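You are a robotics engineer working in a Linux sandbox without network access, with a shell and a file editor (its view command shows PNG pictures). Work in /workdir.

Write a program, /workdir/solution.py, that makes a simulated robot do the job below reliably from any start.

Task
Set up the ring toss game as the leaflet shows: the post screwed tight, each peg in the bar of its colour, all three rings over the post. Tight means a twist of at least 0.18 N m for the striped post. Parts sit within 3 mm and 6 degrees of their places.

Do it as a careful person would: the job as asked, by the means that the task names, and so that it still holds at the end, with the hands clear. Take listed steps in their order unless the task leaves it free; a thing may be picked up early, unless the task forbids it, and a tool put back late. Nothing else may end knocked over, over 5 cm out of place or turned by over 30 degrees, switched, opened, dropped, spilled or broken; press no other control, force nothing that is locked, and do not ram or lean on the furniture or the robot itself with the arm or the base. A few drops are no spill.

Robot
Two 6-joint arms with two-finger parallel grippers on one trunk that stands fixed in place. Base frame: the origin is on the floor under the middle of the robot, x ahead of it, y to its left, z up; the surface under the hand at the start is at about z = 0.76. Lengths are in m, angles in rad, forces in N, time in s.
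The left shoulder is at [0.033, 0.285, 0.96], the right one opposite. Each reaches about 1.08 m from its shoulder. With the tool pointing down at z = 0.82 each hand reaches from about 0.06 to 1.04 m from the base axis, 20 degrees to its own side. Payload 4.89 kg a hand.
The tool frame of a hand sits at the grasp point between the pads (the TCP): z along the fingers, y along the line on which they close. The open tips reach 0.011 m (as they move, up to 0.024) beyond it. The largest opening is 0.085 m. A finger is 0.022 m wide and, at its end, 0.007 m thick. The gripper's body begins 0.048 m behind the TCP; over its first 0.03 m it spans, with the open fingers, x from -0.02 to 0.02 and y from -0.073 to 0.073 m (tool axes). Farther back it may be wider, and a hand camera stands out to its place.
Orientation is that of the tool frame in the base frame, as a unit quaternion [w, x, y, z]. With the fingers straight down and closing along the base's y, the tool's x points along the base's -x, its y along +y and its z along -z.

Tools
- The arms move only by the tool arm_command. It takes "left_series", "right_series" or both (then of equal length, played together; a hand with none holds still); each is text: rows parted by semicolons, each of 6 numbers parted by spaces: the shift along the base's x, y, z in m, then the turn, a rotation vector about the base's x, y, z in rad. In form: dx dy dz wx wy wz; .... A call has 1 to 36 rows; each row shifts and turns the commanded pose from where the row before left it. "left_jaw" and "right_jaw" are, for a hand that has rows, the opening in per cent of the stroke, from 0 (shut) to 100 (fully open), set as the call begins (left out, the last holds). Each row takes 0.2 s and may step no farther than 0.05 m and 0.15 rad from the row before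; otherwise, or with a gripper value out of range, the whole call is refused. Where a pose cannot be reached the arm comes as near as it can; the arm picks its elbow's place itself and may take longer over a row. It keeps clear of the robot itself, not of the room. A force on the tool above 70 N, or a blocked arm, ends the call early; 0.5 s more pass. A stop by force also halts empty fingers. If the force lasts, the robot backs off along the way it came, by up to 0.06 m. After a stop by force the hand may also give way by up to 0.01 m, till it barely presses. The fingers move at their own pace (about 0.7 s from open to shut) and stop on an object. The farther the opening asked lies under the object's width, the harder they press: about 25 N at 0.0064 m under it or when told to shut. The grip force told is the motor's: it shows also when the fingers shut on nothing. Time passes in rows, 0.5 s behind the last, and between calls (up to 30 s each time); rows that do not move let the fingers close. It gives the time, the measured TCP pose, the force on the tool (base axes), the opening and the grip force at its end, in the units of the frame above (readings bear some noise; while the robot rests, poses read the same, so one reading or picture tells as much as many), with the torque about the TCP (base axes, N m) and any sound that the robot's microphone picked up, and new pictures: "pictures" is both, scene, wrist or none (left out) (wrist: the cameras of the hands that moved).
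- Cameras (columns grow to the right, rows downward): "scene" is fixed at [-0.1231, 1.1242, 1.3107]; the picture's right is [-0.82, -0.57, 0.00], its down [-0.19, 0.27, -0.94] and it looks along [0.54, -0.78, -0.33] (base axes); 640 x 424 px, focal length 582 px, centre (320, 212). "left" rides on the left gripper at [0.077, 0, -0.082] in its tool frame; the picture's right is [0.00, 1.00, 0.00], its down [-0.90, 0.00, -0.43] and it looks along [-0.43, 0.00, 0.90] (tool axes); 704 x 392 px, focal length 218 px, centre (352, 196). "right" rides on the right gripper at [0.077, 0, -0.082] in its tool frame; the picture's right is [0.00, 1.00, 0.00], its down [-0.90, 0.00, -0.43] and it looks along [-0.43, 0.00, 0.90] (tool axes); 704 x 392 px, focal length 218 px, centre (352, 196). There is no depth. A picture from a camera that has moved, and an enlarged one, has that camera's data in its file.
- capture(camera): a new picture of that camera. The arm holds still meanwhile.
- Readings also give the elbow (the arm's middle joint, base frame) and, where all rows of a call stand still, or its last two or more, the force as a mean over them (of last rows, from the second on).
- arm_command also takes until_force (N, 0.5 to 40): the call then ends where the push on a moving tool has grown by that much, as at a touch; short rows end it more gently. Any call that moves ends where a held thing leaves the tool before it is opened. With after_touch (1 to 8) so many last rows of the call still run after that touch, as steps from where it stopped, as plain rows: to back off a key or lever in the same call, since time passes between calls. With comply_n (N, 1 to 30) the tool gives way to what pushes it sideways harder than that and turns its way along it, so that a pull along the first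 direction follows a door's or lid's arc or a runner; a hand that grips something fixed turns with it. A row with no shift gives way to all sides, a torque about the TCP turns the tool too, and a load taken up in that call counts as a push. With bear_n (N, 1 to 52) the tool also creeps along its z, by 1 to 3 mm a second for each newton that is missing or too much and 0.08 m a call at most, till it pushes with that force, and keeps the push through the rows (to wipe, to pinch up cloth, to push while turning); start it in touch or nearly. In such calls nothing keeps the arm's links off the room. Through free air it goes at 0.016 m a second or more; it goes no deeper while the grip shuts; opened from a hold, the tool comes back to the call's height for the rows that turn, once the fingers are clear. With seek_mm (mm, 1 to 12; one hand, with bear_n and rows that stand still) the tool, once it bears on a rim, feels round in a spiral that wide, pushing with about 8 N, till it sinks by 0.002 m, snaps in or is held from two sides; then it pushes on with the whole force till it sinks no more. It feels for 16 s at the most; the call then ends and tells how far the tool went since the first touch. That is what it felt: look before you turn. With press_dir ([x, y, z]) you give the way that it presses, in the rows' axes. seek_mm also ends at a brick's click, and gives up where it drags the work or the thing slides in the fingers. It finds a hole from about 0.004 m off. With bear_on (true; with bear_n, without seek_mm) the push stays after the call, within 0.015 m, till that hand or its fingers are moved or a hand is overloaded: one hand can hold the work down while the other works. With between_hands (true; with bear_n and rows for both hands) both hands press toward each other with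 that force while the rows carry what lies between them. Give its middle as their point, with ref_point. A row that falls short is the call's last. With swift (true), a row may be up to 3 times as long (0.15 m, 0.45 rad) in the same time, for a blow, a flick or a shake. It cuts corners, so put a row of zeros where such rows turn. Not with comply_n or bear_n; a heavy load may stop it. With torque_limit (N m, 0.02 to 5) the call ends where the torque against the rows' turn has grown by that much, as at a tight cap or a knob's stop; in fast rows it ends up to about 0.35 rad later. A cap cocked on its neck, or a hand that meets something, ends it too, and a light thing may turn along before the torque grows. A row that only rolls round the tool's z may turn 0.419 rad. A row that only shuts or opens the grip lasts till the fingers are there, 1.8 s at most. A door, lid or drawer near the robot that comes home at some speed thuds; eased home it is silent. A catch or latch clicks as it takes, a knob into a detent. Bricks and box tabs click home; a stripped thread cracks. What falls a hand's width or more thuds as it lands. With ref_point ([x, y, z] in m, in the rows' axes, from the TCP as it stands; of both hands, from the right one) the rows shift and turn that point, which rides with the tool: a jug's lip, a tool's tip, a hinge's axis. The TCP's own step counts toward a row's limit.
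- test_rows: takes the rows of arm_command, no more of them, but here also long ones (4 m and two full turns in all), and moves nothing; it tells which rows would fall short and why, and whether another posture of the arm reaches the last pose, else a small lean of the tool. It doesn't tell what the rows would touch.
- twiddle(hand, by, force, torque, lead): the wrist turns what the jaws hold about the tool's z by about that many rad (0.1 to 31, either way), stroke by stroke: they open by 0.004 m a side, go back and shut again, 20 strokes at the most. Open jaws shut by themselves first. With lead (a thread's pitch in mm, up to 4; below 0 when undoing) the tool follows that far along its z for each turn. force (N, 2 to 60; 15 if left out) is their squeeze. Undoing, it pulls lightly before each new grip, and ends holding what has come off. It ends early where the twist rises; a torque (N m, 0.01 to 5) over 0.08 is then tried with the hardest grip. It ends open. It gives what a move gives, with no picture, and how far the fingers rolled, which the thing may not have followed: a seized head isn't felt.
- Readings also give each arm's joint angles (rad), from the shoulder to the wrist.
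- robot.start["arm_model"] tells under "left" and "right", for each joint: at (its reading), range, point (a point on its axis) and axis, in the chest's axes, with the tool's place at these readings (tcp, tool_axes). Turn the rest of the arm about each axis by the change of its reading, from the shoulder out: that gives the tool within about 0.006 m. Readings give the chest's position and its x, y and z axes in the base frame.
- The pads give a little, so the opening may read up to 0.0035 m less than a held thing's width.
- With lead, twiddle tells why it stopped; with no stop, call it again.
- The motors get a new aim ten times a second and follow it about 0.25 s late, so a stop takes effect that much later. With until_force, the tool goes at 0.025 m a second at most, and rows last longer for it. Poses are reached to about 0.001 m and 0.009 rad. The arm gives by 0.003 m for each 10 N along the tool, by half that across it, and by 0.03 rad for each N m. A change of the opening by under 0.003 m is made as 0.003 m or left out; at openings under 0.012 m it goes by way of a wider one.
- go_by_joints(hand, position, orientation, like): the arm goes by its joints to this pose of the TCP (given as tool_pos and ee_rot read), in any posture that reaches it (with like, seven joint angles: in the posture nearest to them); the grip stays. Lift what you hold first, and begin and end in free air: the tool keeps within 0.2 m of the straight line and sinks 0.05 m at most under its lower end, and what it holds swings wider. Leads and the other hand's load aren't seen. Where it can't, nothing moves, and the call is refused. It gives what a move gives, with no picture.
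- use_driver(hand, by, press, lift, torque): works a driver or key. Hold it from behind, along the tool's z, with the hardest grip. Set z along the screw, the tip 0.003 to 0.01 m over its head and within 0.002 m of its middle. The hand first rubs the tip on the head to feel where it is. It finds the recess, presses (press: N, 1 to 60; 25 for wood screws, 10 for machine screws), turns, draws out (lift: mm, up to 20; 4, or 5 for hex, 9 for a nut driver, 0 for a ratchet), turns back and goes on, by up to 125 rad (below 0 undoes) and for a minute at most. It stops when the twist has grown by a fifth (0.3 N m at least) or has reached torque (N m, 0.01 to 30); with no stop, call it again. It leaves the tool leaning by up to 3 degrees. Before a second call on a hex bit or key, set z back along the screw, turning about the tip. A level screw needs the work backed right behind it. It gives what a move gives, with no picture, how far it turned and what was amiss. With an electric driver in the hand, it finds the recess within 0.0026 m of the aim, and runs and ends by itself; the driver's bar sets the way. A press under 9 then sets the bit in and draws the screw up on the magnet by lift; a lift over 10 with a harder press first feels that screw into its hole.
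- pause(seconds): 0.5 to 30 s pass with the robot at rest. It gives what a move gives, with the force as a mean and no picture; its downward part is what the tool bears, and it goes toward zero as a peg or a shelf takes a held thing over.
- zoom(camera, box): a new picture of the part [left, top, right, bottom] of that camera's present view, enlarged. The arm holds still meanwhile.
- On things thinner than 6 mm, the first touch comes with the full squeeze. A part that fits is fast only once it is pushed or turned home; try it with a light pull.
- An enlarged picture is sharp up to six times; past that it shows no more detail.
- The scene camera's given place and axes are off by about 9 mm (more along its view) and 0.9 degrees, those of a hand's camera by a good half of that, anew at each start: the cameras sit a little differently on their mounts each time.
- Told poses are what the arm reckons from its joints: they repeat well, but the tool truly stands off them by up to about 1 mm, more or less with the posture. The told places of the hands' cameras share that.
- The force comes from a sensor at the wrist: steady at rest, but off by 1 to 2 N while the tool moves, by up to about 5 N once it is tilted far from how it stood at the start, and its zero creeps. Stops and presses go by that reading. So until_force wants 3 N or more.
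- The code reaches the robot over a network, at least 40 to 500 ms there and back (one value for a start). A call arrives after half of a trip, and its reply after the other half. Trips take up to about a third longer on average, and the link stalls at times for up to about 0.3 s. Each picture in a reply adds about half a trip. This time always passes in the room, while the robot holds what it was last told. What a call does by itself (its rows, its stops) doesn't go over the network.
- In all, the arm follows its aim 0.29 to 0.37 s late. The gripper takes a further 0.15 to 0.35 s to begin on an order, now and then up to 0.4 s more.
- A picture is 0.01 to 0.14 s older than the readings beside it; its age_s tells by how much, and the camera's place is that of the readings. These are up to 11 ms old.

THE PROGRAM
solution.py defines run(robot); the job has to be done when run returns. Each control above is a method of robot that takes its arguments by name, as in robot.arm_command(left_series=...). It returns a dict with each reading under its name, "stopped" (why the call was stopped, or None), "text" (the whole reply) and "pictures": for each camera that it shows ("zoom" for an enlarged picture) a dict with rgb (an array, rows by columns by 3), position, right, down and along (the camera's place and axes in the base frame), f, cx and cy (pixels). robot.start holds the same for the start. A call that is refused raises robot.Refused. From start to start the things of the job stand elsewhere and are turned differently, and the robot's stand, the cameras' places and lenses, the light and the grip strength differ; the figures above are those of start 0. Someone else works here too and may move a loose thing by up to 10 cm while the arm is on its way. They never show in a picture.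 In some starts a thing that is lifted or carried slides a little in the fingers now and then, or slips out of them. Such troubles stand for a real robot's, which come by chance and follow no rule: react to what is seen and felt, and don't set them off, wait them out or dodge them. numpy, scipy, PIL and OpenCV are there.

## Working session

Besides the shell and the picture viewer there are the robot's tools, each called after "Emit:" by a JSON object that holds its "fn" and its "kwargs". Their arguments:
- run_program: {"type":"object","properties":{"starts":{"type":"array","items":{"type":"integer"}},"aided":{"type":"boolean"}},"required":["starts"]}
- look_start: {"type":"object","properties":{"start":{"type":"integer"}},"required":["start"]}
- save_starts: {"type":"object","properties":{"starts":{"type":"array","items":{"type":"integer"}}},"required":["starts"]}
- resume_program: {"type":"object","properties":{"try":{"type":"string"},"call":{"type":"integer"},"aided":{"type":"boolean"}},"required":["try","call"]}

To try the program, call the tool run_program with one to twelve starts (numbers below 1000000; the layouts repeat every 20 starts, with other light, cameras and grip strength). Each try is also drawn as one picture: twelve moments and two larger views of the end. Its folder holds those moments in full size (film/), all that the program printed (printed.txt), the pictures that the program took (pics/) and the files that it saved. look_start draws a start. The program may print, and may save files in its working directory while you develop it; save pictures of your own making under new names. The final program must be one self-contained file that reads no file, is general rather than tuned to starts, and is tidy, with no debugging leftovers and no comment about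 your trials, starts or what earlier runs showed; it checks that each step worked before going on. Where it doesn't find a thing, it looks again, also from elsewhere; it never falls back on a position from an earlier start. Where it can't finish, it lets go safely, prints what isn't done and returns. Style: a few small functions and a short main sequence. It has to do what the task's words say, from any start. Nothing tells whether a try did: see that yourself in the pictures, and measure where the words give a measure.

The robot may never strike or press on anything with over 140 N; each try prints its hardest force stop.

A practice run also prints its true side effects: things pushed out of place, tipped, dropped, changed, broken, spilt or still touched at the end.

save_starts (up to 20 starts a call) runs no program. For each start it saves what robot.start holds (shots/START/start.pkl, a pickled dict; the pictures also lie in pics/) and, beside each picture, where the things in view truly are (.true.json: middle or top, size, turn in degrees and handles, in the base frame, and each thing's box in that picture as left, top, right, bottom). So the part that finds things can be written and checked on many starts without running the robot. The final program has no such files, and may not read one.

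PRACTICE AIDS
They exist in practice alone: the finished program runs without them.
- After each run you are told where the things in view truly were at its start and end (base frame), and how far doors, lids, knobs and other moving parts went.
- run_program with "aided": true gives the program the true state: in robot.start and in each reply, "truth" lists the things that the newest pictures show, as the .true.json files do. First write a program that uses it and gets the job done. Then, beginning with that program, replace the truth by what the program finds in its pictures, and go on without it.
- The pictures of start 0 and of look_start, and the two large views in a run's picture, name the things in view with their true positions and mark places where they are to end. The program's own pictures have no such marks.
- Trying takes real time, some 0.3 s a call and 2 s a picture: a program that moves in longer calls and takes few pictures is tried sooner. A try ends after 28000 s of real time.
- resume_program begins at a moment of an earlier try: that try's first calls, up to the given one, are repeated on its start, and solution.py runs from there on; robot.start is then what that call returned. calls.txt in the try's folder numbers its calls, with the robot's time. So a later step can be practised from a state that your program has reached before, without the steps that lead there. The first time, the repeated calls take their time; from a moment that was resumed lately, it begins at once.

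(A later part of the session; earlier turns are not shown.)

```bash
cd /workdir; cat src/a_vis.py
```

```text
"""Sets up the ring toss game: the red bar, the post, the four pegs and the three rings.

Each part is found by its paints in the hand cameras' pictures and measured by fitting a model to its edges.
"""
from itertools import product

import cv2
import numpy as np
from scipy.linalg import block_diag
from scipy.spatial.distance import cdist
from scipy.spatial.transform import Rotation

# ---------------------------------------------------------------- poses (4 x 4 matrices)


def pose(x=0.0, y=0.0, z=0.0, rx=0.0, ry=0.0, rz=0.0):
    """The pose with this shift and this rotation vector."""
    T = np.eye(4)
    T[:3, :3] = Rotation.from_rotvec([rx, ry, rz]).as_matrix()
    T[:3, 3] = x, y, z
    return T


inv, norm = np.linalg.inv, np.linalg.norm
DOWN = pose(ry=np.pi)


def unit(v):
    return v / (norm(v, axis=-1, keepdims=True) + 1e-12)


def apply(T, points):
    return np.asarray(points) @ T[:3, :3].T + T[:3, 3]


def nudged(T, step):
    """T shifted, and turned about its own origin, by a step given in base axes."""
    new = pose(0, 0, 0, *step[3:]) @ T
    new[:3, 3] = T[:3, 3] + step[:3]
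    return new


def between(A, B):
    """The step that takes pose A to pose B."""
    return np.r_[B[:3, 3] - A[:3, 3], Rotation.from_matrix(B[:3, :3] @ A[:3, :3].T).as_rotvec()]


def distance(A, B):
    return norm(A[:3, 3] - B[:3, 3])


def raised(T, height):
    return pose(z=height) @ T


def heading(T):
    return np.arctan2(T[1, 0], T[0, 0])


def tilt(T):
    return np.arccos(np.clip(T[2, 2], -1, 1))


def level(T, yaw):
    """The upright pose at T's place with this heading."""
    return pose(*T[:3, 3], rz=yaw)


def turns(count, whole=2 * np.pi):
    return [pose(rz=whole * k / count) for k in range(count)]


# ---------------------------------------------------------------- shapes of the parts and of the gripper

RED, YELLOW, WHITE, DARK, WOOD, PLAIN, BEHIND = range(7)
TABLE, BOARD, RACK = 0.76, 0.769, 0.789
BAR_HEIGHT, HOLE_AT, STUD, TENON = 0.022, 0.126, 0.013, 0.016
POST_HEIGHT, RING_RADIUS, RING_WALL, RING_HEIGHT = 0.119, 0.037, 0.0184, 0.017
PITCH, TIGHT = 1.25, 0.28


class Shape:
    """A kind of part: a painted mesh, made of closed sheets of four-sided faces.

    stands are its poses as laid out and lies those after a fall. count is how many there are, grip its width in the
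    fingers, opening theirs to take it, and spins the number of ways round in which it may be taken and set down.
    """

    def __init__(self, name, sheets, stands=(), lies=(), count=1, grip=0.036, opening=0.06, spins=48):
        self.name, self.sheets, self.stands, self.lies = name, sheets, list(stands), list(lies)
        self.count, self.grip, self.opening, self.spins = count, grip, opening, spins
        quads, paints, ends, sides = [], [], [], []
        for grid, paint in sheets:
            rolled = np.roll(grid, -1, axis=1)
            face = sum(map(len, quads)) + np.arange(paint.size).reshape(paint.shape)
            quads.append(np.stack([grid[:-1], rolled[:-1], rolled[1:], grid[1:]], 2).reshape(-1, 4, 3))
            paints.append(paint.ravel())
            ends += [np.stack([grid[:-1], grid[1:]], 2), np.stack([grid[1:-1], rolled[1:-1]], 2)]
            sides += [np.stack([face, np.roll(face, 1, axis=1)], 2), np.stack([face[:-1], face[1:]], 2)]
        self.quads, self.paint = np.concatenate(quads), np.concatenate(paints)
        self.ends = np.concatenate([e.reshape(-1, 2, 3) for e in ends])
        self.sides = np.concatenate([s.reshape(-1, 2) for s in sides])
        self.centre = self.quads.mean(1)
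        self.normal = unit(np.cross(self.quads[:, 2] - self.quads[:, 0], self.quads[:, 3] - self.quads[:, 1]))
        corners = self.quads.reshape(-1, 3)
        self.points = corners[np.unique(np.rint(corners / 0.005), axis=0, return_index=True)[1]]
        self.box = np.array([[corners.min(0), corners.max(0)]])
        self.middle = self.box[0].mean(0)

    def joined(self, other, T):
        """This shape with another one built into it at pose T."""
        return Shape(self.name, self.sheets + [(apply(T, grid), paint) for grid, paint in other.sheets])


def lathe(profile, x=0.0, around=32, fine=0.004):
    """A sheet turned about z from (radius, height, paint up to the next point)."""
    rows, paints = [profile[0][:2]], []
    for (r0, z0, paint), (r1, z1, _) in zip(profile, profile[1:]):
        count = int(np.hypot(r1 - r0, z1 - z0) / fine) + 1
        rows += list(np.linspace([r0, z0], [r1, z1], count + 1)[1:])
        paints += [paint] * count
    r, z = np.array(rows).T[:, :, None]
    angle = np.arange(around) * 2 * np.pi / around
    grid = np.stack([x + r * np.cos(angle), r * np.sin(angle), z + 0 * angle], 2)
    return grid, np.repeat(np.array(paints)[:, None], around, 1)


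def bar_sheets(paint, stripe, notch, holes=()):
    """A bar along x with its top at z = 0; notch gives its foot and top in the middle."""
    cuts = np.r_[0.006, 0.0184, np.linspace(0.0185, 0.069, 8), 0.075, 0.083, np.linspace(0.089, 0.15, 10)]
    across, grid = np.linspace(0.018, -0.018, 6), []
    for x in np.r_[-cuts[::-1], cuts]:
        foot, top = notch if abs(x) < 0.01845 else (-BAR_HEIGHT, 0.0)
        grid.append([(x, y, top) for y in across] + [(x, y, foot) for y in across[::-1]])
    grid = np.array([[(-0.15, 0, -0.011)] * 12] + grid + [[(0.15, 0, -0.011)] * 12])
    middle = np.abs(grid[:-1, 0, 0] + grid[1:, 0, 0]) / 2
    paints = np.full((len(middle), 12), paint)
    paints[np.abs(np.abs(middle - 0.079) - 0.007) < 0.001, :5] = stripe
    holes = [(-HOLE_AT, 0.0063), (HOLE_AT, 0.0063), *holes]
    return [(grid, paints)] + [lathe([(r + 0.002, 1e-4, paint), (r, 1e-4, DARK), (0, 1e-4, DARK)], x, 20, 1)
                               for x, r in holes]


def lying(radius):
    """The ways a round part lies on its side."""
    return [pose(z=TABLE + 0.004 + radius) @ turn @ pose(ry=np.pi / 2) for turn in turns(48)]


def peg_shape(name, paint):
    """A peg with its shoulder at z = 0."""
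    shaft = [(0, -TENON, WOOD), (0.0058, -TENON, WOOD), (0.0058, 0, PLAIN), (0.01, 0, paint), (0.01, 0.055, PLAIN)]
    head = [(0.012 * np.sin(a), 0.064 - 0.012 * np.cos(a), WHITE) for a in np.linspace(0.9, np.pi, 10)]
    return Shape(name, [lathe(shaft + head)], [pose(z=RACK)], lying(0.01), 2, grip=0.02, opening=0.044)


def post_shape():
    """The post with its foot at z = 0."""
    bands = [(0.0145, 0.02 * k, RED if k % 2 else WHITE) for k in range(6)]
    top = [(0.0145, 0.108, RED), (0.009, 0.1175, RED), (0, POST_HEIGHT, RED)]
    lies = lying(0.0145) + [pose(z=TABLE + BAR_HEIGHT + 0.004)]
    return Shape("post", [lathe([(0, 0, PLAIN)] + bands + top)], [pose(z=BOARD)], lies, grip=0.029, opening=0.053)


def ring_shape():
    """A ring about z with its middle at z = 0; its wall is a rounded square."""
    angle = np.linspace(-np.pi / 2, 1.5 * np.pi, 25)
    wall = np.stack([np.cos(angle), np.sin(angle)], 1)
    wall *= np.sum(np.abs(wall) ** 3.5, 1, keepdims=True) ** (-1 / 3.5) * [RING_WALL / 2, RING_HEIGHT / 2]
    grid, paint = lathe([(RING_RADIUS + r, z, WHITE) for r, z in wall], around=48)
    paint[:, np.arange(48) % 12 < 4] = RED
    stands = [pose(z=BOARD + RING_HEIGHT / 2) @ turn for turn in turns(9, np.pi / 2)]
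    lies = [raised(T, height) for T in stands for height in (-0.009, 0.013, 0.03, 0.047)]
    return Shape("ring", [(grid, paint)], stands, lies, 3, grip=0.02, opening=0.034)


ACROSS = pose(rz=np.pi / 2)
YELLOW_BAR = Shape("base", bar_sheets(YELLOW, DARK, (-BAR_HEIGHT, -0.011)))
RED_BAR = Shape("red bar", bar_sheets(RED, WHITE, (-0.011, 0.0), [(0.0, 0.0046)]),
                *([pose(z=z + BAR_HEIGHT) @ turn for turn in turns(45, np.pi)] for z in (BOARD, TABLE)), spins=2)
YELLOW_PEG, RED_PEG = peg_shape("yellow peg", YELLOW), peg_shape("red peg", RED)
POST, RING = post_shape(), ring_shape()


def gripper_boxes(opening):
    """The low and high corners of boxes round the fingers, the linkage, the camera and the wrist, in tool axes."""
    o = opening / 2
    finger = np.array([[(-0.011, o, -0.014), (0.011, o + 0.007, 0.024)],
                       [(-0.011, o, -0.02), (0.011, o + 0.015, 0.017)],
                       [(-0.016, o, -0.04), (0.016, o + 0.035, -0.017)],
                       [(-0.02, o, -0.055), (0.02, min(o + 0.045, 0.073), -0.04)]])
    body = [[(-0.02, -0.07, -0.105), (0.02, 0.07, -0.055)], [(-0.056, -0.015, -0.125), (0, 0.015, -0.087)],
            [(0, -0.015, -0.13), (0.1, 0.015, -0.085)], [(-0.04, -0.04, -0.3), (0.04, 0.04, -0.105)]]
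    return np.concatenate([finger, np.sort(finger * [1, -1, 1], 1), body])


# ---------------------------------------------------------------- seeing


def ramp(value, low, high):
    return np.clip((value - low) / (high - low), 0, 1)


def camera_pose(picture):
    T = np.eye(4)
    T[:3] = np.array([picture[key] for key in ("right", "down", "along", "position")]).T
    return T


class View:
    """A hand camera's picture with its pose, what the hand held, and how much each pixel looks like each paint."""

    def __init__(self, picture, mount, tool, opening, load=None, held=None):
        self.told, self.tool, self.boxes = camera_pose(picture), tool, gripper_boxes(opening)[:8]
        self.camera = self.told @ mount
        self.f, self.middle = picture["f"], np.array([picture["cx"], picture["cy"]]) - 0.5
        self.rgb = cv2.GaussianBlur(picture["rgb"].astype(np.float32), (0, 0), 0.7)
        self.last = np.array(self.rgb.shape[1::-1]) - 1
        r, g, b = self.rgb.transpose(2, 0, 1) + 4
        most, least = np.maximum(np.maximum(r, g), b), np.minimum(np.minimum(r, g), b)
        self.paints = np.stack([
            ramp((r - g) / most, 0.2, 0.35) * ramp((g - b) / (most - least + 1), 0.4, 0.28),
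            ramp((g - b) / most, 0.36, 0.5),
            ramp(least / most, 0.55, 0.72) * ramp(most, 60, 100),
            ramp(most / cv2.dilate(most, np.ones((11, 11))), 0.85, 0.65),
            ramp((r - b) / most, 0.1, 0.25) * ramp((r - g) / most, 0.5, 0.4),
            0 * r, 0 * r], 2)
        self.load, self.cover = load, load and self.draw(load, tool @ held)[0]

    def project(self, points, camera=None):
        """Pixels and depths of points in the base frame."""
        local = apply(inv(self.camera if camera is None else camera), points)
        depth = np.maximum(local[..., 2], 1e-3)
        return self.f * local[..., :2] / depth[..., None] + self.middle, depth

    def holds(self, pixels, border=0):
        return np.all((pixels >= border) & (pixels <= self.last - border), axis=-1)

    def draw(self, shape, T):
        """A shape's depth at each pixel, which of its faces look this way, and the pixels of their middles."""
        front = np.sum(shape.normal * (apply(inv(T), self.camera[:3, 3]) - shape.centre), 1) > 0
        corners, depths = self.project(apply(T, shape.quads))
        nearest = np.full(self.rgb.shape[:2], 9.0, np.float32)
        drawn = np.flatnonzero(front & self.holds(corners, -200).all(1))
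        depth, polygons = depths.mean(1), np.rint(np.clip(corners, -999, 9999)).astype(np.int32)
        for face in drawn[np.argsort(-depth[drawn])]:
            cv2.fillConvexPoly(nearest, polygons[face], float(depth[face]))
        return nearest, front, corners.mean(1)

    def hides(self, points):
        """Which of the points lie behind the gripper."""
        eye = apply(inv(self.tool), self.camera[:3, 3])
        rays = apply(inv(self.tool), points) - eye + 1e-9
        cuts = np.sort((self.boxes - eye) / rays[:, None, None], 2)
        enter, leave = cuts[:, :, 0].max(2), cuts[:, :, 1].min(2)
        return np.any((enter < leave) & (enter < 0.97) & (leave > 0), 1)

    def likeness(self, pixels, paint):
        col, row = np.clip(np.rint(pixels), 0, self.last).astype(int).T
        return self.paints[row.T, col.T, paint]


def outline(shape, T, view):
    """The unhidden edges of a shape: points on it, their pixels, normals there, paints on both sides, depths."""
    nearest, front, middles = view.draw(shape, T)
    if view.load not in (None, shape):
        nearest = np.minimum(nearest, view.cover)
    paints = np.where(front, shape.paint, BEHIND)[shape.sides]
    inner = np.take_along_axis(shape.sides, paints.argmin(1)[:, None], 1)[:, 0]
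    paints.sort(1)
    keep = (paints[:, 0] != paints[:, 1]) & (paints != PLAIN).all(1)
    ends, inner, paints = shape.ends[keep], inner[keep], paints[keep]
    points = ends.mean(1)
    tips, _ = view.project(apply(T, ends))
    pixels, depth = view.project(apply(T, points))
    normals = unit(tips[:, 1] - tips[:, 0]) @ [[0, 1], [-1, 0]]
    normals *= np.sign(np.sum(normals * (pixels - middles[inner]), 1))[:, None]
    keep = view.holds(pixels, 3) & (norm(tips[:, 1] - tips[:, 0], axis=1) > 0.3) & ~view.hides(apply(T, points))
    col, row = np.rint(pixels[keep]).astype(int).T
    keep[keep] = nearest[row, col] > depth[keep] - 0.007
    return points[keep], pixels[keep], normals[keep], paints[keep], depth[keep]


def find_edges(shape, T, view, reach):
    """Where the picture shows each edge of the outline, up to reach (m) off. Also gives the number looked for."""
    points, pixels, normals, paints, depth = outline(shape, T, view)
    if not len(points):
        return points, pixels, normals, 0
    span = int(np.clip(reach * view.f / np.median(depth), 2, 60))
    steps = np.arange(-2 * span - 4, 2 * span + 5) / 2
    line = pixels[:, None] + steps[:, None] * normals[:, None]
    colour = cv2.remap(view.rgb, line.astype(np.float32), None, cv2.INTER_LINEAR, borderMode=cv2.BORDER_REPLICATE)
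    slope = norm(colour[:, 5:-3] - colour[:, 3:-5], axis=2)
    inside = view.likeness(line, paints[:, :1])
    outside = np.where(paints[:, 1:] == BEHIND, 1 - 0.8 * inside, view.likeness(line, paints[:, 1:]))
    peak = np.zeros(slope.shape, bool)
    peak[:, 1:-1] = (slope[:, 1:-1] >= slope[:, :-2]) & (slope[:, 1:-1] > slope[:, 2:])
    merit = peak * np.minimum(slope, 25) * inside[:, :-8] * outside[:, 8:] * (1 - 0.3 * np.abs(steps[4:-4]) / span)
    found = np.flatnonzero(merit.max(1) > 3)
    best = merit.argmax(1)[found]
    before, at, after = (slope[found, best + k] for k in (-1, 0, 1))
    offset = steps[best + 4] + 0.25 * (after - before) / (2 * at - before - after)
    return points[found], pixels[found] + offset[:, None] * normals[found], normals[found], len(points)


def fit(shape, guess, views, slack, reach=0.005, axes=np.eye(4)):
    """Fits a shape's pose to the edges in the views. Gives the pose and the share of its edges that agree.

    slack tells how far off the guess may be along and about the given axes. With six more numbers for the
    camera's mount, the views' cameras are corrected too.
    """
    spread = block_diag(axes[:3, :3], axes[:3, :3], np.eye(len(slack) - 6)) * slack
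    x = np.zeros(len(slack))

    def state(x):
        step = spread @ x
        return nudged(guess, step[:6]), [v.told @ pose(*step[6:]) if len(x) > 6 else v.camera for v in views]

    def misses(x):
        T, cameras = state(x)
        return np.concatenate([np.sum((view.project(apply(T, points), camera)[0] - pixels) * normals, 1)
                               for view, camera, (points, pixels, normals, _) in zip(views, cameras, edges)])

    T = guess
    for share in (1, 1, 0.6, 0.35, 0.2):
        edges = [find_edges(shape, T, view, max(share * reach, 0.0008)) for view in views]
        if sum(len(e[0]) for e in edges) < 12:
            return guess, 0.0
        for _ in range(4):
            miss = misses(x)
            weight = 0.3 / (1 + (miss / max(0.5, 1.5 * np.median(np.abs(miss)))) ** 2)
            slopes = np.stack([misses(x + 1e-3 * e) - miss for e in np.eye(len(x))], 1) * 1e3
            x -= np.linalg.solve(slopes.T * weight @ slopes + np.eye(len(x)), slopes.T * weight @ miss + x)
        T, cameras = state(x)
        for view, camera in zip(views, cameras):
            view.camera = camera
    allowed = np.repeat([0.8 + 0.0004 * v.f / distance(v.camera, T) for v in views], [len(e[0]) for e in edges])
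    return T, np.sum(np.abs(misses(x)) < allowed) / (sum(e[3] for e in edges) + 5)


def paint_match(shape, faces, lie, places, view):
    """For a shape in this lie at each of the places, the share of these faces that show their paint."""
    points = places[:, None] + apply(lie, shape.centre[faces])
    pixels, _ = view.project(points)
    seen = np.sum(unit(view.camera[:3, 3] - points) * (shape.normal[faces] @ lie[:3, :3].T), 2) > 0.1
    return np.sum(view.likeness(pixels, shape.paint[faces]) * view.holds(pixels) * seen, 1) / (seen.sum(1) + 0.5)


def candidates(shape, view, lies, low, high, count):
    """The poses, in the given lies anywhere between low and high (x, y), whose paints match best."""
    grid = np.stack(np.meshgrid(*(np.arange(a, b, 0.003) for a, b in zip(low, high)), [0.0]), -1).reshape(-1, 3)
    paints, found = sorted(set(shape.paint) - {WOOD, PLAIN}), []
    for lie in lies:
        facing = shape.normal @ lie[:3, :3].T @ unit(view.camera[:3, 3] - lie[:3, 3] - grid.mean(0))
        picks = [np.random.default_rng(0).choice(np.flatnonzero((shape.paint == paint) & (facing > -0.3)), 40)
                 for paint in paints]
        pixels, _ = view.project(grid + apply(lie, shape.centre[max(picks[0], key=lambda face: facing[face])]))
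        places, score = grid[view.holds(pixels) & (view.likeness(pixels, paints[0]) > 0.2)], 1.0
        for faces in picks:
            match = paint_match(shape, faces, lie, places, view)
            places, score = places[match > 0.25], (score * match)[match > 0.25]
        found += [(score[k], places[k], lie) for k in np.argsort(-score)[:200]]
    best = []
    for _, place, lie in sorted(found, key=lambda f: -f[0]):
        if len(best) < count and all(norm(place - other) > 0.015 for other, _ in best):
            best.append((place, lie))
    return [pose(*place) @ lie for place, lie in best]
```

```bash
cd /workdir; cat src/b_hand.py
```

```text
# ---------------------------------------------------------------- hands

CAMERA = pose(0.077, 0, -0.0812, ry=-0.4446) @ pose(rz=np.pi / 2)
ARM_LENGTH, WRIST_OFFSET, WRIST_LINK, TOOL_LENGTH = 0.817, 0.1333, 0.1, 0.242
OPEN, TOUCH = 0.085, 5


class Trouble(Exception):
    """A step did not work out."""


def box_gap(boxes, frame, points):
    """The least distance from the points to boxes that ride with this frame; below 0 where one is inside."""
    beyond = np.abs(apply(inv(frame), points)[:, None] - boxes.mean(1)) - (boxes[:, 1] - boxes[:, 0]) / 2
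    return np.min(norm(np.maximum(beyond, 0), axis=2) + np.minimum(beyond.max(2), 0), initial=1.0)


class Hand:
    """One arm with its gripper and camera. Its tool pose is kept in the frame of its pictures.

    load is the part in its fingers, held that part's pose in the tool, and taken the same as it was gripped.
    """

    def __init__(self, robot, side):
        self.robot, self.side, self.sign = robot, side, 1 if side == "left" else -1
        self.shoulder = np.add(robot.start["chest position"], robot.start["arm_model"][side]["point"][0])
        self.lens, self.mount, self.bias = robot.start["pictures"][side], np.eye(4), np.zeros(6)
        self.load = self.taken = self.held = None
        self.read(robot.start)

    def read(self, reply):
        w, *xyz = reply[self.side + "_ee_rot"]
        self.reading = pose(*reply[self.side + "_tool_pos"], *Rotation.from_quat([*xyz, w]).as_rotvec())
        self.tool, self.width = nudged(self.reading, self.bias), reply[self.side + "_width"]
        return reply["stopped"]

    def posture(self, tool):
        """For a tool pose: where the wrist's three joints are, the last joint's turn, and the arm's stretch (up to 1)."""
        wrist = apply(tool, [0, 0, -TOOL_LENGTH]) - self.shoulder
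        bearing = np.arctan2(wrist[1], wrist[0]) + self.sign * np.arcsin(WRIST_OFFSET / norm(wrist[:2]))
        across = pose(rz=bearing)[:3, 1]
        link = unit(np.cross(tool[:3, 2], across))
        joints = np.cumsum([wrist, -WRIST_LINK * link, self.sign * WRIST_OFFSET * across], 0)
        return joints + self.shoulder, np.arctan2(*-link @ tool[:3, 1::-1]), norm(joints[2]) / ARM_LENGTH

    def attitude(self, tool):
        """A tool pose as its place, its lean from straight down (a rotation vector) and its yaw as the wrist winds."""
        lean = unit(np.cross([0, 0, -1], tool[:3, 2])) * tilt(tool @ DOWN)
        yaw = heading(pose(0, 0, 0, *-lean) @ tool @ DOWN)
        return np.r_[tool[:3, 3], lean, yaw + 2 * np.pi * np.rint((self.posture(tool)[1] - yaw) / (2 * np.pi))]

    def over(self, x, y, height, yaw=0.0):
        """The pose this high over the table with the fingers down, or as near to that as the arm reaches."""
        tool = pose(x, y, TABLE + height, rz=yaw) @ DOWN
        while self.posture(tool)[2] > 0.97:
            tool[:2, 3] += 0.01 * (self.shoulder[:2] - tool[:2, 3])
        return tool

    def clearance(self, tool, opening, obstacles):
        """How far the gripper and the wrist stay off the obstacles and the boards."""
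        boxes, joints = gripper_boxes(opening), self.posture(tool)[0]
        lowest = min(np.min(boxes[8:] * tool[2, :3], 1).sum(1).min() + tool[2, 3], joints[:, 2].min() - 0.07)
        near = obstacles[norm(obstacles - apply(tool, [0, 0, -0.1]), axis=1) < 0.16]
        return min(box_gap(boxes, tool, near), cdist(joints, obstacles).min() - 0.07, lowest - BOARD)

    def merit(self, tool, opening, obstacles):
        """How well a tool pose suits: room round it and above it, easy reach, little turn, and little lean, outward."""
        gap = min(self.clearance(raised(tool, height), opening, obstacles) for height in (0, 0.03, 0.06))
        _, roll, stretch = self.posture(raised(tool, TABLE + 0.22 - tool[2, 3]))
        ease = 0.006 * tool[:2, 2] @ [0.4, -0.9 * self.sign] - 0.01 * tilt(tool @ DOWN) - 0.002 * abs(heading(tool @ DOWN))
        return min(gap, 0.015) + ease - max(stretch - 0.97, 0) - (abs(roll) > 2.8) - (stretch > 0.99)

    def best(self, tools, opening, obstacles):
        """The tool pose that suits best, and its merit."""
        return max(((tool, self.merit(tool, opening, obstacles)) for tool in tools), key=lambda option: option[1])

    def path(self, goal, shares):
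        """Poses on the way to the goal."""
        start, end = self.attitude(self.tool), self.attitude(goal)
        return [pose(*at[:6]) @ pose(rz=at[6]) @ DOWN for at in start + np.outer(shares, end - start)]

    def play(self, rows, jaw=None, **options):
        """Runs the rows, with the jaw's opening in m. Tells why they were stopped, if they were."""
        options[self.side + "_series"] = "; ".join(" ".join(f"{v:.5f}" for v in row) for row in rows)
        if jaw is not None:
            options[self.side + "_jaw"] = float(100 * jaw / OPEN)
        stopped = self.read(self.robot.arm_command(**options))
        if self.load and (self.width < self.load.shape.grip - 0.006 or "left the" in (stopped or "")):
            lost, self.load = self.load, None
            raise Trouble(f"the {lost.shape.name} slipped out of the fingers")
        return stopped

    def stay(self, jaw=None, **options):
        return self.play(np.zeros((4, 6)), jaw, **options)

    def go(self, goal, jaw=None, **options):
        """Eases the tool to the goal. With until_force it tells whether it touched; any other stop is trouble."""
        for _ in range(2):
            poses = self.path(goal, np.linspace(0, 1, 11))
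            pace = 10 * norm(np.reshape([*map(between, poses, poses[1:])], (-1, 2, 3)), axis=2) / [0.035, 0.13]
            poses = self.path(goal, (1 - np.cos(np.linspace(0, np.pi, int(3 + np.pi / 2 * pace.max())))) / 2)
            rows = [*map(between, poses, poses[1:]), np.zeros(6)]
            for k in range(0, len(rows), 36):
                stopped = self.play(rows[k:k + 36], jaw, **options)
                if stopped and options:
                    return True
                if stopped:
                    raise Trouble(f"the {self.side} arm was {stopped}")
            if distance(self.tool, goal) < 0.004:
                return False
        raise Trouble(f"the {self.side} hand does not get where it should")

    def reach(self, goal):
        """Goes gently to a pose close to things."""
        if self.go(goal, until_force=TOUCH) and distance(self.tool, goal) > 0.003:
            raise Trouble(f"something is in the {self.side} hand's way")

    def rise(self, height):
        self.go(raised(self.tool, height))

    def let_go(self, jaw):
        self.load = None
        self.stay(jaw)

    def screw(self):
        """Screws on what the fingers hold and lets go of it. Tells whether it came tight."""
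        self.load = None
        for _ in range(5):
            stopped = self.read(self.robot.twiddle(hand=self.side, by=20, force=20, torque=TIGHT, lead=PITCH))
            if stopped:
                return "torque" in stopped
        return False

    def look(self, points=None):
        """A new view, enlarged round the points if there are any."""
        middle = np.array([self.lens["cx"], self.lens["cy"]])
        centre, half = middle, middle
        if points is not None:
            local = apply(inv(self.tool @ CAMERA @ self.mount), points)
            depth = np.maximum(local[:, 2:], 0.02)
            pixels, margin = self.lens["f"] * local[:, :2] / depth + middle, self.lens["f"] * 0.015 / depth
            low, high = np.clip([(pixels - margin).min(0), (pixels + margin).max(0)], 0, 2 * middle)
            half = middle * np.clip(((high - low) / 2 / middle).max(), 0.25, 1)
            centre = np.clip((low + high) / 2, half, 2 * middle - half)
        box = np.rint(np.r_[centre - half, centre + half]).astype(int).tolist()
        picture = self.robot.zoom(camera=self.side, box=box)["pictures"]["zoom"]
        self.tool = camera_pose(picture) @ inv(CAMERA)
        self.bias = between(self.reading, self.tool)
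        return View(picture, self.mount, self.tool, self.width, self.load and self.load.shape, self.held)


# ---------------------------------------------------------------- parts and the ways to grip them


class Part:
    """A part with its pose: in the base frame while it is loose, in the cross's frame once it is built in."""

    def __init__(self, shape, T):
        self.shape, self.T = shape, T

    @property
    def points(self):
        return apply(self.T, self.shape.points)

    @property
    def middle(self):
        return apply(self.T, self.shape.middle)

    @property
    def fallen(self):
        """Whether it is a peg or the post, lying on its side."""
        return self.shape not in (RING, RED_BAR) and tilt(self.T) > 0.6


def grips(part):
    """The tool poses in which the part can be taken, in groups that differ only by a turn about the part's axis."""
    T, shape = part.T, part.shape
    if part.fallen:
        flat = pose(*part.middle, rz=np.arctan2(T[1, 2], T[0, 2])) @ pose(0.015, 0, 0.028 - shape.grip / 2)
        return [[flat @ pose(ry=lean) @ turn @ DOWN] for lean in (0.95, 0.6, 0) for turn in turns(2)]
    if shape is RING:
        ways = [pose(-0.0088, side * RING_RADIUS, 0.019, ry=-np.pi / 4) @ pose(rz=np.pi) for side in (-1, 1)]
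    elif shape is RED_BAR:
        ways = [pose(0.036, 0, 0.003)]
    elif shape is POST:
        ways = [pose(z=0.09)]
    else:
        ways = [pose(z=0.04, ry=-lean) for lean in (0, 0.3, 0.6)]
    groups = [[T @ turn @ way @ DOWN for turn in turns(shape.spins)] for way in ways]
    return [[tool for tool in group if tool[2, 3] > np.mean(group, 0)[2, 3] - 0.0015] for group in groups]


def steadying_grips(cross):
    """The tool poses that hold one arm of the cross, leaning away from the post."""
    return [cross @ turn @ pose(-along, 0, 0.0065, ry=-lean) @ DOWN
            for turn in turns(4) for along, lean in ((0.125, 0.45), (0.125, 0.3), (0.11, 0.35))]
```

```bash
cd /workdir; cat src/c_job.py
```

```text
# ---------------------------------------------------------------- the job

ROUGH = np.array([0.01, 0.01, 0.01, 0.1, 0.1, 0.1])
LEVEL = np.array([0.005, 0.005, 0.005, 0.002, 0.002, 0.05])
ON_TABLE = np.array([0.01, 0.01, 0.001, 0.002, 0.002, 0.05])
IN_FINGERS = np.array([0.001, 0.0005, 0.002, 0.003, 0.01, 0.003])
MOUNT = np.array([0.005, 0.005, 0.01, 0.01, 0.01, 0.01])
SEEN, GLIMPSED = 0.5, 0.35
FEELS = [{}, {"seek_mm": 2}, {"seek_mm": 5}]


def refine(shape, guess, views):
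    """Fits a part whose pose is roughly known; one that stands nearly level is taken to stand level."""
    T, support = fit(shape, guess, views, ROUGH / 2, 0.006)
    return fit(shape, level(T, heading(T)), views, LEVEL, 0.003) if tilt(T) < 0.05 else (T, support)


def detect(shape, views, lies, low, high):
    """The poses between low and high (x, y) in which the views show this shape, the surest first."""
    fits = [fit(shape, guess, views, ROUGH, 0.006) for view in views for guess in candidates(shape, view, lies, low, high, 4)]
    return [T for T, support in sorted(fits, key=lambda f: -f[1]) if support > SEEN]


class Job:
    """The two hands and what they know of the table.

    cross is the yellow bar with all that is built into it, and built lists those parts. placed is a part that has
    been put in but not checked yet. fixed holds points on the rack and on the things at the back of the table.
    """

    def __init__(self, robot):
        self.troubles = Trouble, robot.Refused
        self.left, self.right = self.hands = Hand(robot, "left"), Hand(robot, "right")
        self.busy, self.cross, self.placed, self.loose, self.built = self.left, None, None, [], []
        self.fixed, self.front, self.back, self.under_way = np.zeros((0, 3)), 0.3, 1.0, False

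    # ------------------------------------------------------------ getting about

    def obstacles(self, without=None):
        points = [part.points for part in [self.cross, *self.loose] if part is not without]
        if self.placed not in (None, without):
            points.append(apply(self.cross.T, self.placed.points))
        return np.concatenate([self.fixed, *points])

    def travel(self, hand, goal, jaw=None):
        """Goes up as far as is needed to clear everything, over to the goal and down to it."""
        def clear(tool):
            cargo = hand.load and box_gap(hand.load.shape.box, tool @ hand.held, obstacles) < 0.02
            return not cargo and hand.clearance(tool, max(hand.width, jaw or 0), obstacles) > 0.012

        obstacles, way = self.obstacles(), hand.path(goal, np.linspace(0, 1, 20))
        for floor in min(hand.tool[2, 3], goal[2, 3]) + np.arange(0, 0.25, 0.015):
            if all(clear(raised(tool, max(floor - tool[2, 3], 0))) for tool in way):
                break
        if goal[2, 3] < TABLE + 0.17:
            floor = max(floor, min(hand.tool[2, 3], goal[2, 3] + 0.04))
        if floor > hand.tool[2, 3] + 0.002:
            hand.rise(floor - hand.tool[2, 3])
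        hand.go(raised(goal, max(floor - goal[2, 3], 0)), jaw)
        if floor > goal[2, 3] + 0.002:
            hand.reach(goal)

    def park(self, hand):
        x, y, _ = self.cross.T[:3, 3]
        rest = hand.over(x - 0.12, y + 0.45 * hand.sign, 0.3)
        if distance(hand.tool, rest) > 0.1:
            self.travel(hand, rest)

    def other(self, hand):
        return self.right if hand is self.left else self.left

    def use(self, hand):
        """Makes this the working hand and takes the other one out of its way."""
        self.park(self.other(hand))
        self.busy = hand
        return hand

    def hand_for(self, y):
        """The hand for work at this y."""
        side = y - self.cross.T[1, 3]
        return self.use(self.busy if abs(side) < 0.13 else self.left if side > 0 else self.right)

    # ------------------------------------------------------------ finding and measuring

    def find_cross(self, hand, shape, T):
        """Looks from several places for the cross, as far as it is built, round the pose T."""
        hand.rise(max(TABLE + 0.24 - hand.tool[2, 3], 0))
        lies = [pose(z=TABLE + BAR_HEIGHT, rz=heading(T) - np.pi / 2) @ turn for turn in turns(45, np.pi)]
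        for shift in ((0, 0), (0.1, 0), (0, 0.12), (-0.1, 0), (0, -0.12)):
            hand.go(hand.over(*T[:2, 3] + shift, 0.3))
            for found in detect(shape, [hand.look()], lies, (self.front, -0.4), (self.back, 0.4)):
                return pose(*found[:2, 3], TABLE + BAR_HEIGHT, rz=heading(found))
        raise Trouble("the yellow bar is not to be seen")

    def calibrate(self, hand):
        """Finds how the camera sits on the hand, from views of the yellow bar with the hand turned."""
        views, T = [], self.cross.T
        for height, yaw in ((0.22, 0), (0.18, hand.sign), (0.18, -hand.sign), (0.11, 0)):
            self.travel(hand, hand.over(*T[:2, 3], height, yaw))
            views.append(hand.look(self.cross.points))
        for reach in (0.015, 0.004):
            T, support = fit(YELLOW_BAR, T, views, np.r_[ON_TABLE, MOUNT], reach)
        if support < 0.7:
            raise Trouble("the yellow bar is not where it seemed to be")
        self.cross.T, hand.mount = T, inv(views[0].told) @ views[0].camera

    def see_cross(self, hand, views):
        """Measures the cross again; if it has gone from its place, looks for it and starts the step anew."""
        T, support = fit(self.cross.shape, self.cross.T, views, ON_TABLE, 0.006)
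        if support < GLIMPSED:
            self.cross.T = self.find_cross(hand, self.cross.shape, self.cross.T)
            raise Trouble("the cross was not where it had been")
        self.cross.T = T

    def survey(self, y, fallen=False):
        """Notes the loose parts on the stretch of table round this y."""
        hand, views = self.hand_for(y), []
        for dy in (-0.05, 0.05):
            self.travel(hand, hand.over(self.back - 0.14, y + dy, 0.25), OPEN)
            views.append(hand.look())
        self.loose = [part for part in self.loose if abs(part.middle[1] - y) > 0.2]
        for shape in (RED_BAR, POST, RING, YELLOW_PEG, RED_PEG):
            if sum(part.shape is shape for part in self.built) == shape.count:
                continue
            for T in detect(shape, views, shape.stands + shape.lies * fallen, (self.front, y - 0.25), (self.back, y + 0.25)):
                known = [part.middle for part in self.loose]
                known += [apply(self.cross.T, part.middle) for part in [*self.built, self.placed] if part]
                if all(norm(apply(T, shape.middle) - middle) > 0.012 for middle in known):
                    self.loose.append(Part(shape, T))

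    def get_ready(self):
        """Finds the yellow bar, sets both cameras right on it and looks over the table."""
        self.cross = Part(YELLOW_BAR, self.find_cross(self.left, YELLOW_BAR, pose(self.left.tool[0, 3] + 0.08, 0.05)))
        x, y, _ = self.cross.T[:3, 3]
        self.front, self.back = x - 0.2, x + 0.14
        ys, zs = np.mgrid[-0.8:0.8:0.025, 0:0.28:0.025].reshape(2, -1)
        self.fixed = np.c_[self.back + 0.55 * zs, ys, TABLE + zs]
        for hand in self.hands:
            self.calibrate(self.use(hand))
        for side in (-1, 1):
            self.survey(y + 0.32 * side)
        rack = np.mgrid[-0.016:0.017:0.008, -0.04:0.041:0.008, 0:1].reshape(3, -1).T
        self.fixed = np.concatenate([self.fixed] + [rack + part.T[:3, 3] for part in self.loose if "peg" in part.shape.name])
        self.under_way = True

    def find(self, target):
        """The loose part that is nearest to this place and fits it; if none is known, looks over the table for one."""
        place = apply(self.cross.T, target.middle)
        stretches = sorted(self.cross.T[1, 3] + [-0.45, -0.15, 0.15, 0.45], key=lambda y: abs(y - self.busy.tool[1, 3]))
        while not any(part.shape is target.shape for part in self.loose):
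            if not stretches:
                raise Trouble(f"no {target.shape.name} is to be seen")
            self.survey(stretches.pop(0), fallen=True)
        return min((part for part in self.loose if part.shape is target.shape), key=lambda part: norm(part.middle - place))

    def see_part(self, hand, part, views):
        """Measures a loose part again with one more view; if it is not there any more, forgets it."""
        views.append(hand.look(part.points))
        T, _ = refine(part.shape, part.T, views)
        if fit(part.shape, T, views[-1:], ROUGH / 10, 0.0015)[1] < GLIMPSED:
            self.loose.remove(part)
            raise Trouble(f"the {part.shape.name} was not where it had been")
        part.T = T

    def see_load(self, hand, view):
        """Measures how the part sits in the fingers; it may have slid or swung in them."""
        guesses = [raised(hand.tool @ hand.taken, -0.006 * k) for k in (0, -1, 1, 2, 3)]
        axes = pose(rz=heading(hand.tool @ ACROSS)) @ ACROSS
        guesses += [pose(*0.005 * k * axes[:3, 0]) @ guesses[0] for k in (-1, 1)]
        guesses += [hand.tool @ pose(ry=0.12 * k) @ hand.taken for k in (-2, -1, 1, 2)]
        fits = [fit(hand.load.shape, guess, [view], IN_FINGERS, 0.004, axes) for guess in guesses]
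        T, support = max(fits, key=lambda f: f[1] + 0.06 * (f is fits[0]))
        if support > GLIMPSED:
            hand.held = inv(hand.tool) @ T

    def inspect(self, part):
        """Looks from two sides at the part just placed, and gives its pose on the cross."""
        place, views = apply(self.cross.T, part.T[:3, 3]), []
        hand = self.hand_for(place[1])
        points = np.r_[apply(self.cross.T, part.points), self.cross.points]
        for yaw in (0.7, -0.7):
            self.travel(hand, hand.over(*place[:2], 0.19, yaw))
            views.append(hand.look(points[norm(points[:, :2] - place[:2], axis=1) < 0.1]))
        self.see_cross(hand, views)
        guesses = [self.cross.T @ part.T]
        if part.shape is RING:
            lies = [pose(z=place[2]) @ turn for turn in turns(18, np.pi / 2)]
            guesses += [T for view in views for T in candidates(RING, view, lies, place[:2] - 0.018, place[:2] + 0.018, 2)]
        T, support = max((refine(part.shape, guess, views) for guess in guesses), key=lambda f: f[1])
        if support < GLIMPSED:
            self.placed = None
            raise Trouble(f"the {part.shape.name} is not in its place")
        return inv(self.cross.T) @ T

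    def accept(self, part):
        self.cross.shape, self.placed = self.cross.shape.joined(part.shape, part.T), None
        self.built.append(part)

    def check(self, part):
        """Makes sure that a part sits in its place; if it does not, it counts as loose again."""
        T = self.inspect(part)
        if distance(T, part.T) > 0.0025 or tilt(T) > 0.08:
            self.placed = None
            self.loose.append(Part(part.shape, self.cross.T @ T))
            raise Trouble(f"the {part.shape.name} does not sit well")
        self.accept(part)

    # ------------------------------------------------------------ taking and setting down

    def spun(self, hand, shape, T, held):
        """The place T, turned about its axis as suits the hand best, and the merit of that.

        A ring's place is also set aside towards the gripper, which needs that room to pass down the post.
        """
        aside = pose(*0.009 * (shape is RING) * unit(apply(inv(held), [0, 0, -0.035]) * [1, 1, 0]))
        tools, obstacles = [T @ turn @ aside @ inv(held) for turn in turns(shape.spins)], self.obstacles()
        apart = norm(obstacles[:, :2] - apply(T, shape.middle)[:2], axis=1) > 0.065
        tool, merit = hand.best(tools, shape.opening, obstacles[apart])
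        return tool @ held, merit

    def choose_grip(self, hand, part, T):
        """The grip, in the part's frame, that serves best both to take it and to set it down at T, and its merit."""
        options = []
        for group in grips(part):
            tool, merit = hand.best(group, part.shape.opening, self.obstacles(part))
            options.append((inv(part.T) @ tool, merit + self.spun(hand, part.shape, T, inv(tool) @ part.T)[1]))
        return max(options, key=lambda option: option[1])

    def take(self, hand, part, grip, views):
        self.travel(hand, raised(part.T @ grip, 0.07))
        self.see_part(hand, part, views)
        hand.reach(part.T @ grip)
        self.see_part(hand, part, views)
        hand.stay(0)
        self.loose.remove(part)
        if abs(hand.width - part.shape.grip) > 0.004:
            raise Trouble(f"the fingers missed the {part.shape.name}")
        hand.load = part
        hand.held = hand.taken = inv(hand.tool) @ part.T

    def put_down(self, hand, T):
        """Sets the held part down at T, as a loose part."""
        part = Part(hand.load.shape, T)
        hand.rise(0.03)
        self.travel(hand, raised(T @ inv(hand.held), 0.025))
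        hand.go(raised(hand.tool, -0.028), until_force=TOUCH)
        hand.let_go(part.shape.opening)
        self.loose.append(part)
        hand.rise(0.06)

    def lay_anew(self, hand, part, place, views):
        """Lays a fallen peg or post between two arms of the cross, pointing so that it can be gripped for its place."""
        shape = part.shape
        lie = pose(z=shape.grip / 2 - BAR_HEIGHT, ry=np.pi / 2) @ pose(z=-shape.box[0, 0, 2])
        spots = [self.cross.T @ turn @ pose(0.036, 0.036, rz=yaw) @ lie for turn in turns(4) for yaw in (0.4, 0.8, 1.2)]
        spot = max(spots, key=lambda T: self.choose_grip(hand, Part(shape, T), place)[1])
        self.take(hand, part, self.choose_grip(hand, part, spot)[0], views)
        self.put_down(hand, self.spun(hand, shape, spot, hand.held)[0])

    def fetch(self, target):
        """Grips a loose part for this place, unless a hand has one already. Gives the hand that holds it."""
        for first in (True, False):
            if not self.busy.load:
                part, place, views = self.find(target), self.cross.T @ target.T, []
                hand = self.hand_for(part.middle[1])
                self.travel(hand, hand.over(*part.middle[:2], part.middle[2] - TABLE + 0.17), part.shape.opening)
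                self.see_part(hand, part, views)
                grip, merit = self.choose_grip(hand, part, place)
                if first and part.fallen and merit < -0.015:
                    self.lay_anew(hand, part, place, views)
                else:
                    self.take(hand, part, grip, views)
        return self.busy

    def line_up(self, hand, target, height):
        """Brings the held part this high over its place on the cross. Gives the tool pose that seats it."""
        def seat():
            return self.cross.T @ place @ inv(hand.held)

        place = inv(self.cross.T) @ self.spun(hand, target.shape, self.cross.T @ target.T, hand.held)[0]
        hand.rise(0.03)
        self.travel(hand, raised(seat(), height + 0.018))
        for _ in range(5):
            view = hand.look()
            self.see_cross(hand, [view])
            self.see_load(hand, view)
            error = between(hand.tool, raised(seat(), height))
            if norm(error[:2]) < 0.0006 and abs(error[2]) < 0.003 and norm(error[3:]) < 0.01:
                break
            hand.go(raised(seat(), height))
        return seat()

    def insert(self, hand, target, height, short, feels):
        """Brings the held part from this height to at most this short of its seat, feeling its way off an edge."""
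        off = apply(inv(self.cross.T @ target.T), (hand.tool @ hand.held)[:3, 3])
        if norm(off[:2]) < 0.002 and off[2] < short:
            return
        seat = self.line_up(hand, target, height)
        hand.go(raised(seat, -0.002), until_force=TOUCH)
        for feel in feels:
            if hand.tool[2, 3] > seat[2, 3] + short:
                hand.stay(bear_n=10, press_dir=[0, 0, -1], **feel)
        if hand.tool[2, 3] > seat[2, 3] + short:
            raise Trouble(f"the {target.shape.name} does not go down into its place")

    def release(self, hand, part):
        hand.let_go(part.shape.opening)
        self.placed = part
        hand.rise(0.05)

    def steady(self, hand):
        """Holds the cross by one of its arms."""
        options = [T for T in steadying_grips(self.cross.T) if T[0, 2] > 0 > T[1, 2] * hand.sign]
        grip = inv(self.cross.T) @ hand.best(options, 0.055, self.obstacles(self.cross))[0]
        for height in (0.1, 0.04):
            self.travel(hand, raised(self.cross.T @ grip, height), 0.055)
            self.see_cross(hand, [hand.look()])
        hand.reach(self.cross.T @ grip)
        hand.stay(0)
        if abs(hand.width - RED_BAR.grip) > 0.004:
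            raise Trouble("the fingers missed the cross")

    def push_ring(self, ring, further):
        """Pushes a ring with the fingertips, till the post stands in its middle."""
        options, obstacles, (x, y) = [], self.obstacles(ring), ring.T[:2, 3]
        tips = pose(0.0435 - further, 0, ring.T[2, 3] + 0.002, ry=0.3) @ pose(0.011, 0, 0.024) @ DOWN
        for hand, askew in product(self.hands, np.linspace(-1, 1, 9)):
            side = pose(rz=np.arctan2(y, x) + askew)
            tools = [self.cross.T @ side @ tips @ turn for turn in turns(2)]
            tool, merit = hand.best(tools, 0.025, obstacles)
            options.append((merit - 0.015 * abs(askew) + 0.01 * (hand is self.busy), hand, side, tool))
        _, hand, side, tool = max(options, key=lambda option: option[0])
        end = inv(self.cross.T) @ tool
        start = pose(*side[:3, 0] * (np.hypot(x, y) + further + 0.006)) @ end
        self.use(hand)
        self.travel(hand, raised(self.cross.T @ start, 0.03), 0.025)
        self.see_cross(hand, [hand.look()])
        hand.reach(self.cross.T @ start)
        hand.go(self.cross.T @ end, until_force=TOUCH)
        hand.go(raised(self.cross.T @ start, 0.005))

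    # ------------------------------------------------------------ the leaflet's steps

    def lay_bar(self, bar):
        if not self.placed:
            hand = self.fetch(bar)
            self.insert(hand, bar, 0.03, 0.003, [{"seek_mm": 2}] * 3)
            self.release(hand, bar)
        self.check(bar)

    def screw_post(self, post):
        if not self.placed:
            hand = self.fetch(post)
            helper = self.other(hand)
            self.steady(helper)
            self.insert(hand, post, STUD + 0.007, STUD - 0.002, FEELS)
            if norm(hand.held[:2, 3]) > 0.003 or tilt(hand.held @ DOWN) > 0.035:
                hand.let_go(POST.opening)
                raise Trouble("the post has to be gripped anew, along its axis")
            if not hand.screw():
                raise Trouble("the post does not come tight")
            self.placed = post
            hand.rise(0.07)
            helper.let_go(0.055)
            helper.rise(0.05)
        self.check(post)

    def set_peg(self, peg):
        if not self.placed:
            hand = self.fetch(peg)
            self.insert(hand, peg, TENON + 0.007, TENON - 0.006, FEELS)
            hand.stay(bear_n=13, press_dir=[0, 0, -1])
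            self.release(hand, peg)
        self.check(peg)

    def hang_ring(self, ring):
        if not self.placed:
            ring.T = pose(z=ring.T[2, 3])
            if not self.busy.load and distance(self.find(ring).T, self.cross.T @ ring.T) < 0.02:
                self.loose.remove(self.find(ring))
                self.placed = ring
            else:
                hand = self.fetch(ring)
                self.insert(hand, ring, POST_HEIGHT + 0.02 - ring.T[2, 3], 0.006, [])
                hand.let_go(0.025)
                self.placed = ring
                hand.go(hand.tool @ pose(z=-0.03))
        for pushes in range(5):
            T = self.inspect(ring)
            ring.T = pose(*T[:2, 3], ring.T[2, 3], rz=heading(T))
            if norm(T[:2, 3]) < 0.0015 + 0.0002 * pushes:
                return self.accept(ring)
            self.push_ring(ring, 0.0003 * pushes)
        raise Trouble("the ring does not come to the middle")

    # ------------------------------------------------------------ when a step fails, and at the end

    def free_hands(self):
        for hand in self.hands:
            if not hand.load and hand.tool[2, 3] < TABLE + 0.15:
                hand.let_go(min(hand.width + 0.015, OPEN))
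                hand.rise(0.06)

    def look_again(self):
        """Looks over the table where the working hand is, and at the cross."""
        if not self.busy.load:
            self.survey(self.busy.tool[1, 3], fallen=True)
        self.travel(self.busy, self.busy.over(*self.cross.T[:2, 3], 0.24))
        self.see_cross(self.busy, [self.busy.look()])

    def attempt(self, step, *arguments):
        """Does a step; after trouble frees the hands, looks again and repeats it. Tells whether it is done."""
        for tried in range(8):
            try:
                self.free_hands()
                if tried and self.under_way:
                    self.look_again()
                step(*arguments)
                return True
            except self.troubles as trouble:
                print(f"A step failed: {trouble}.")
        return False

    def finish(self):
        """Puts back what is still held and takes the hands clear."""
        self.under_way = False
        if self.busy.load:
            self.put_down(self.busy, self.busy.load.T)
        for hand in self.hands if self.cross else ():
            self.park(hand)


def leaflet(job):
    """The steps in the leaflet's order, each with the part's place on the cross."""
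    steps = [(job.lay_bar, Part(RED_BAR, ACROSS)), (job.screw_post, Part(POST, pose()))]
    steps += [(job.set_peg, Part(shape, arm @ pose(along)))
              for shape, arm in ((YELLOW_PEG, pose()), (RED_PEG, ACROSS)) for along in (-HOLE_AT, HOLE_AT)]
    return steps + [(job.hang_ring, Part(RING, pose(z=(k + 0.5) * RING_HEIGHT))) for k in range(3)]


def run(robot):
    job = Job(robot)
    steps = leaflet(job)
    if job.attempt(job.get_ready):
        while steps and job.attempt(*steps[0]):
            del steps[0]
    job.attempt(job.finish)
    print("Not in place: " + ", ".join(part.shape.name for _, part in steps) if steps else "The game is set up.")
```

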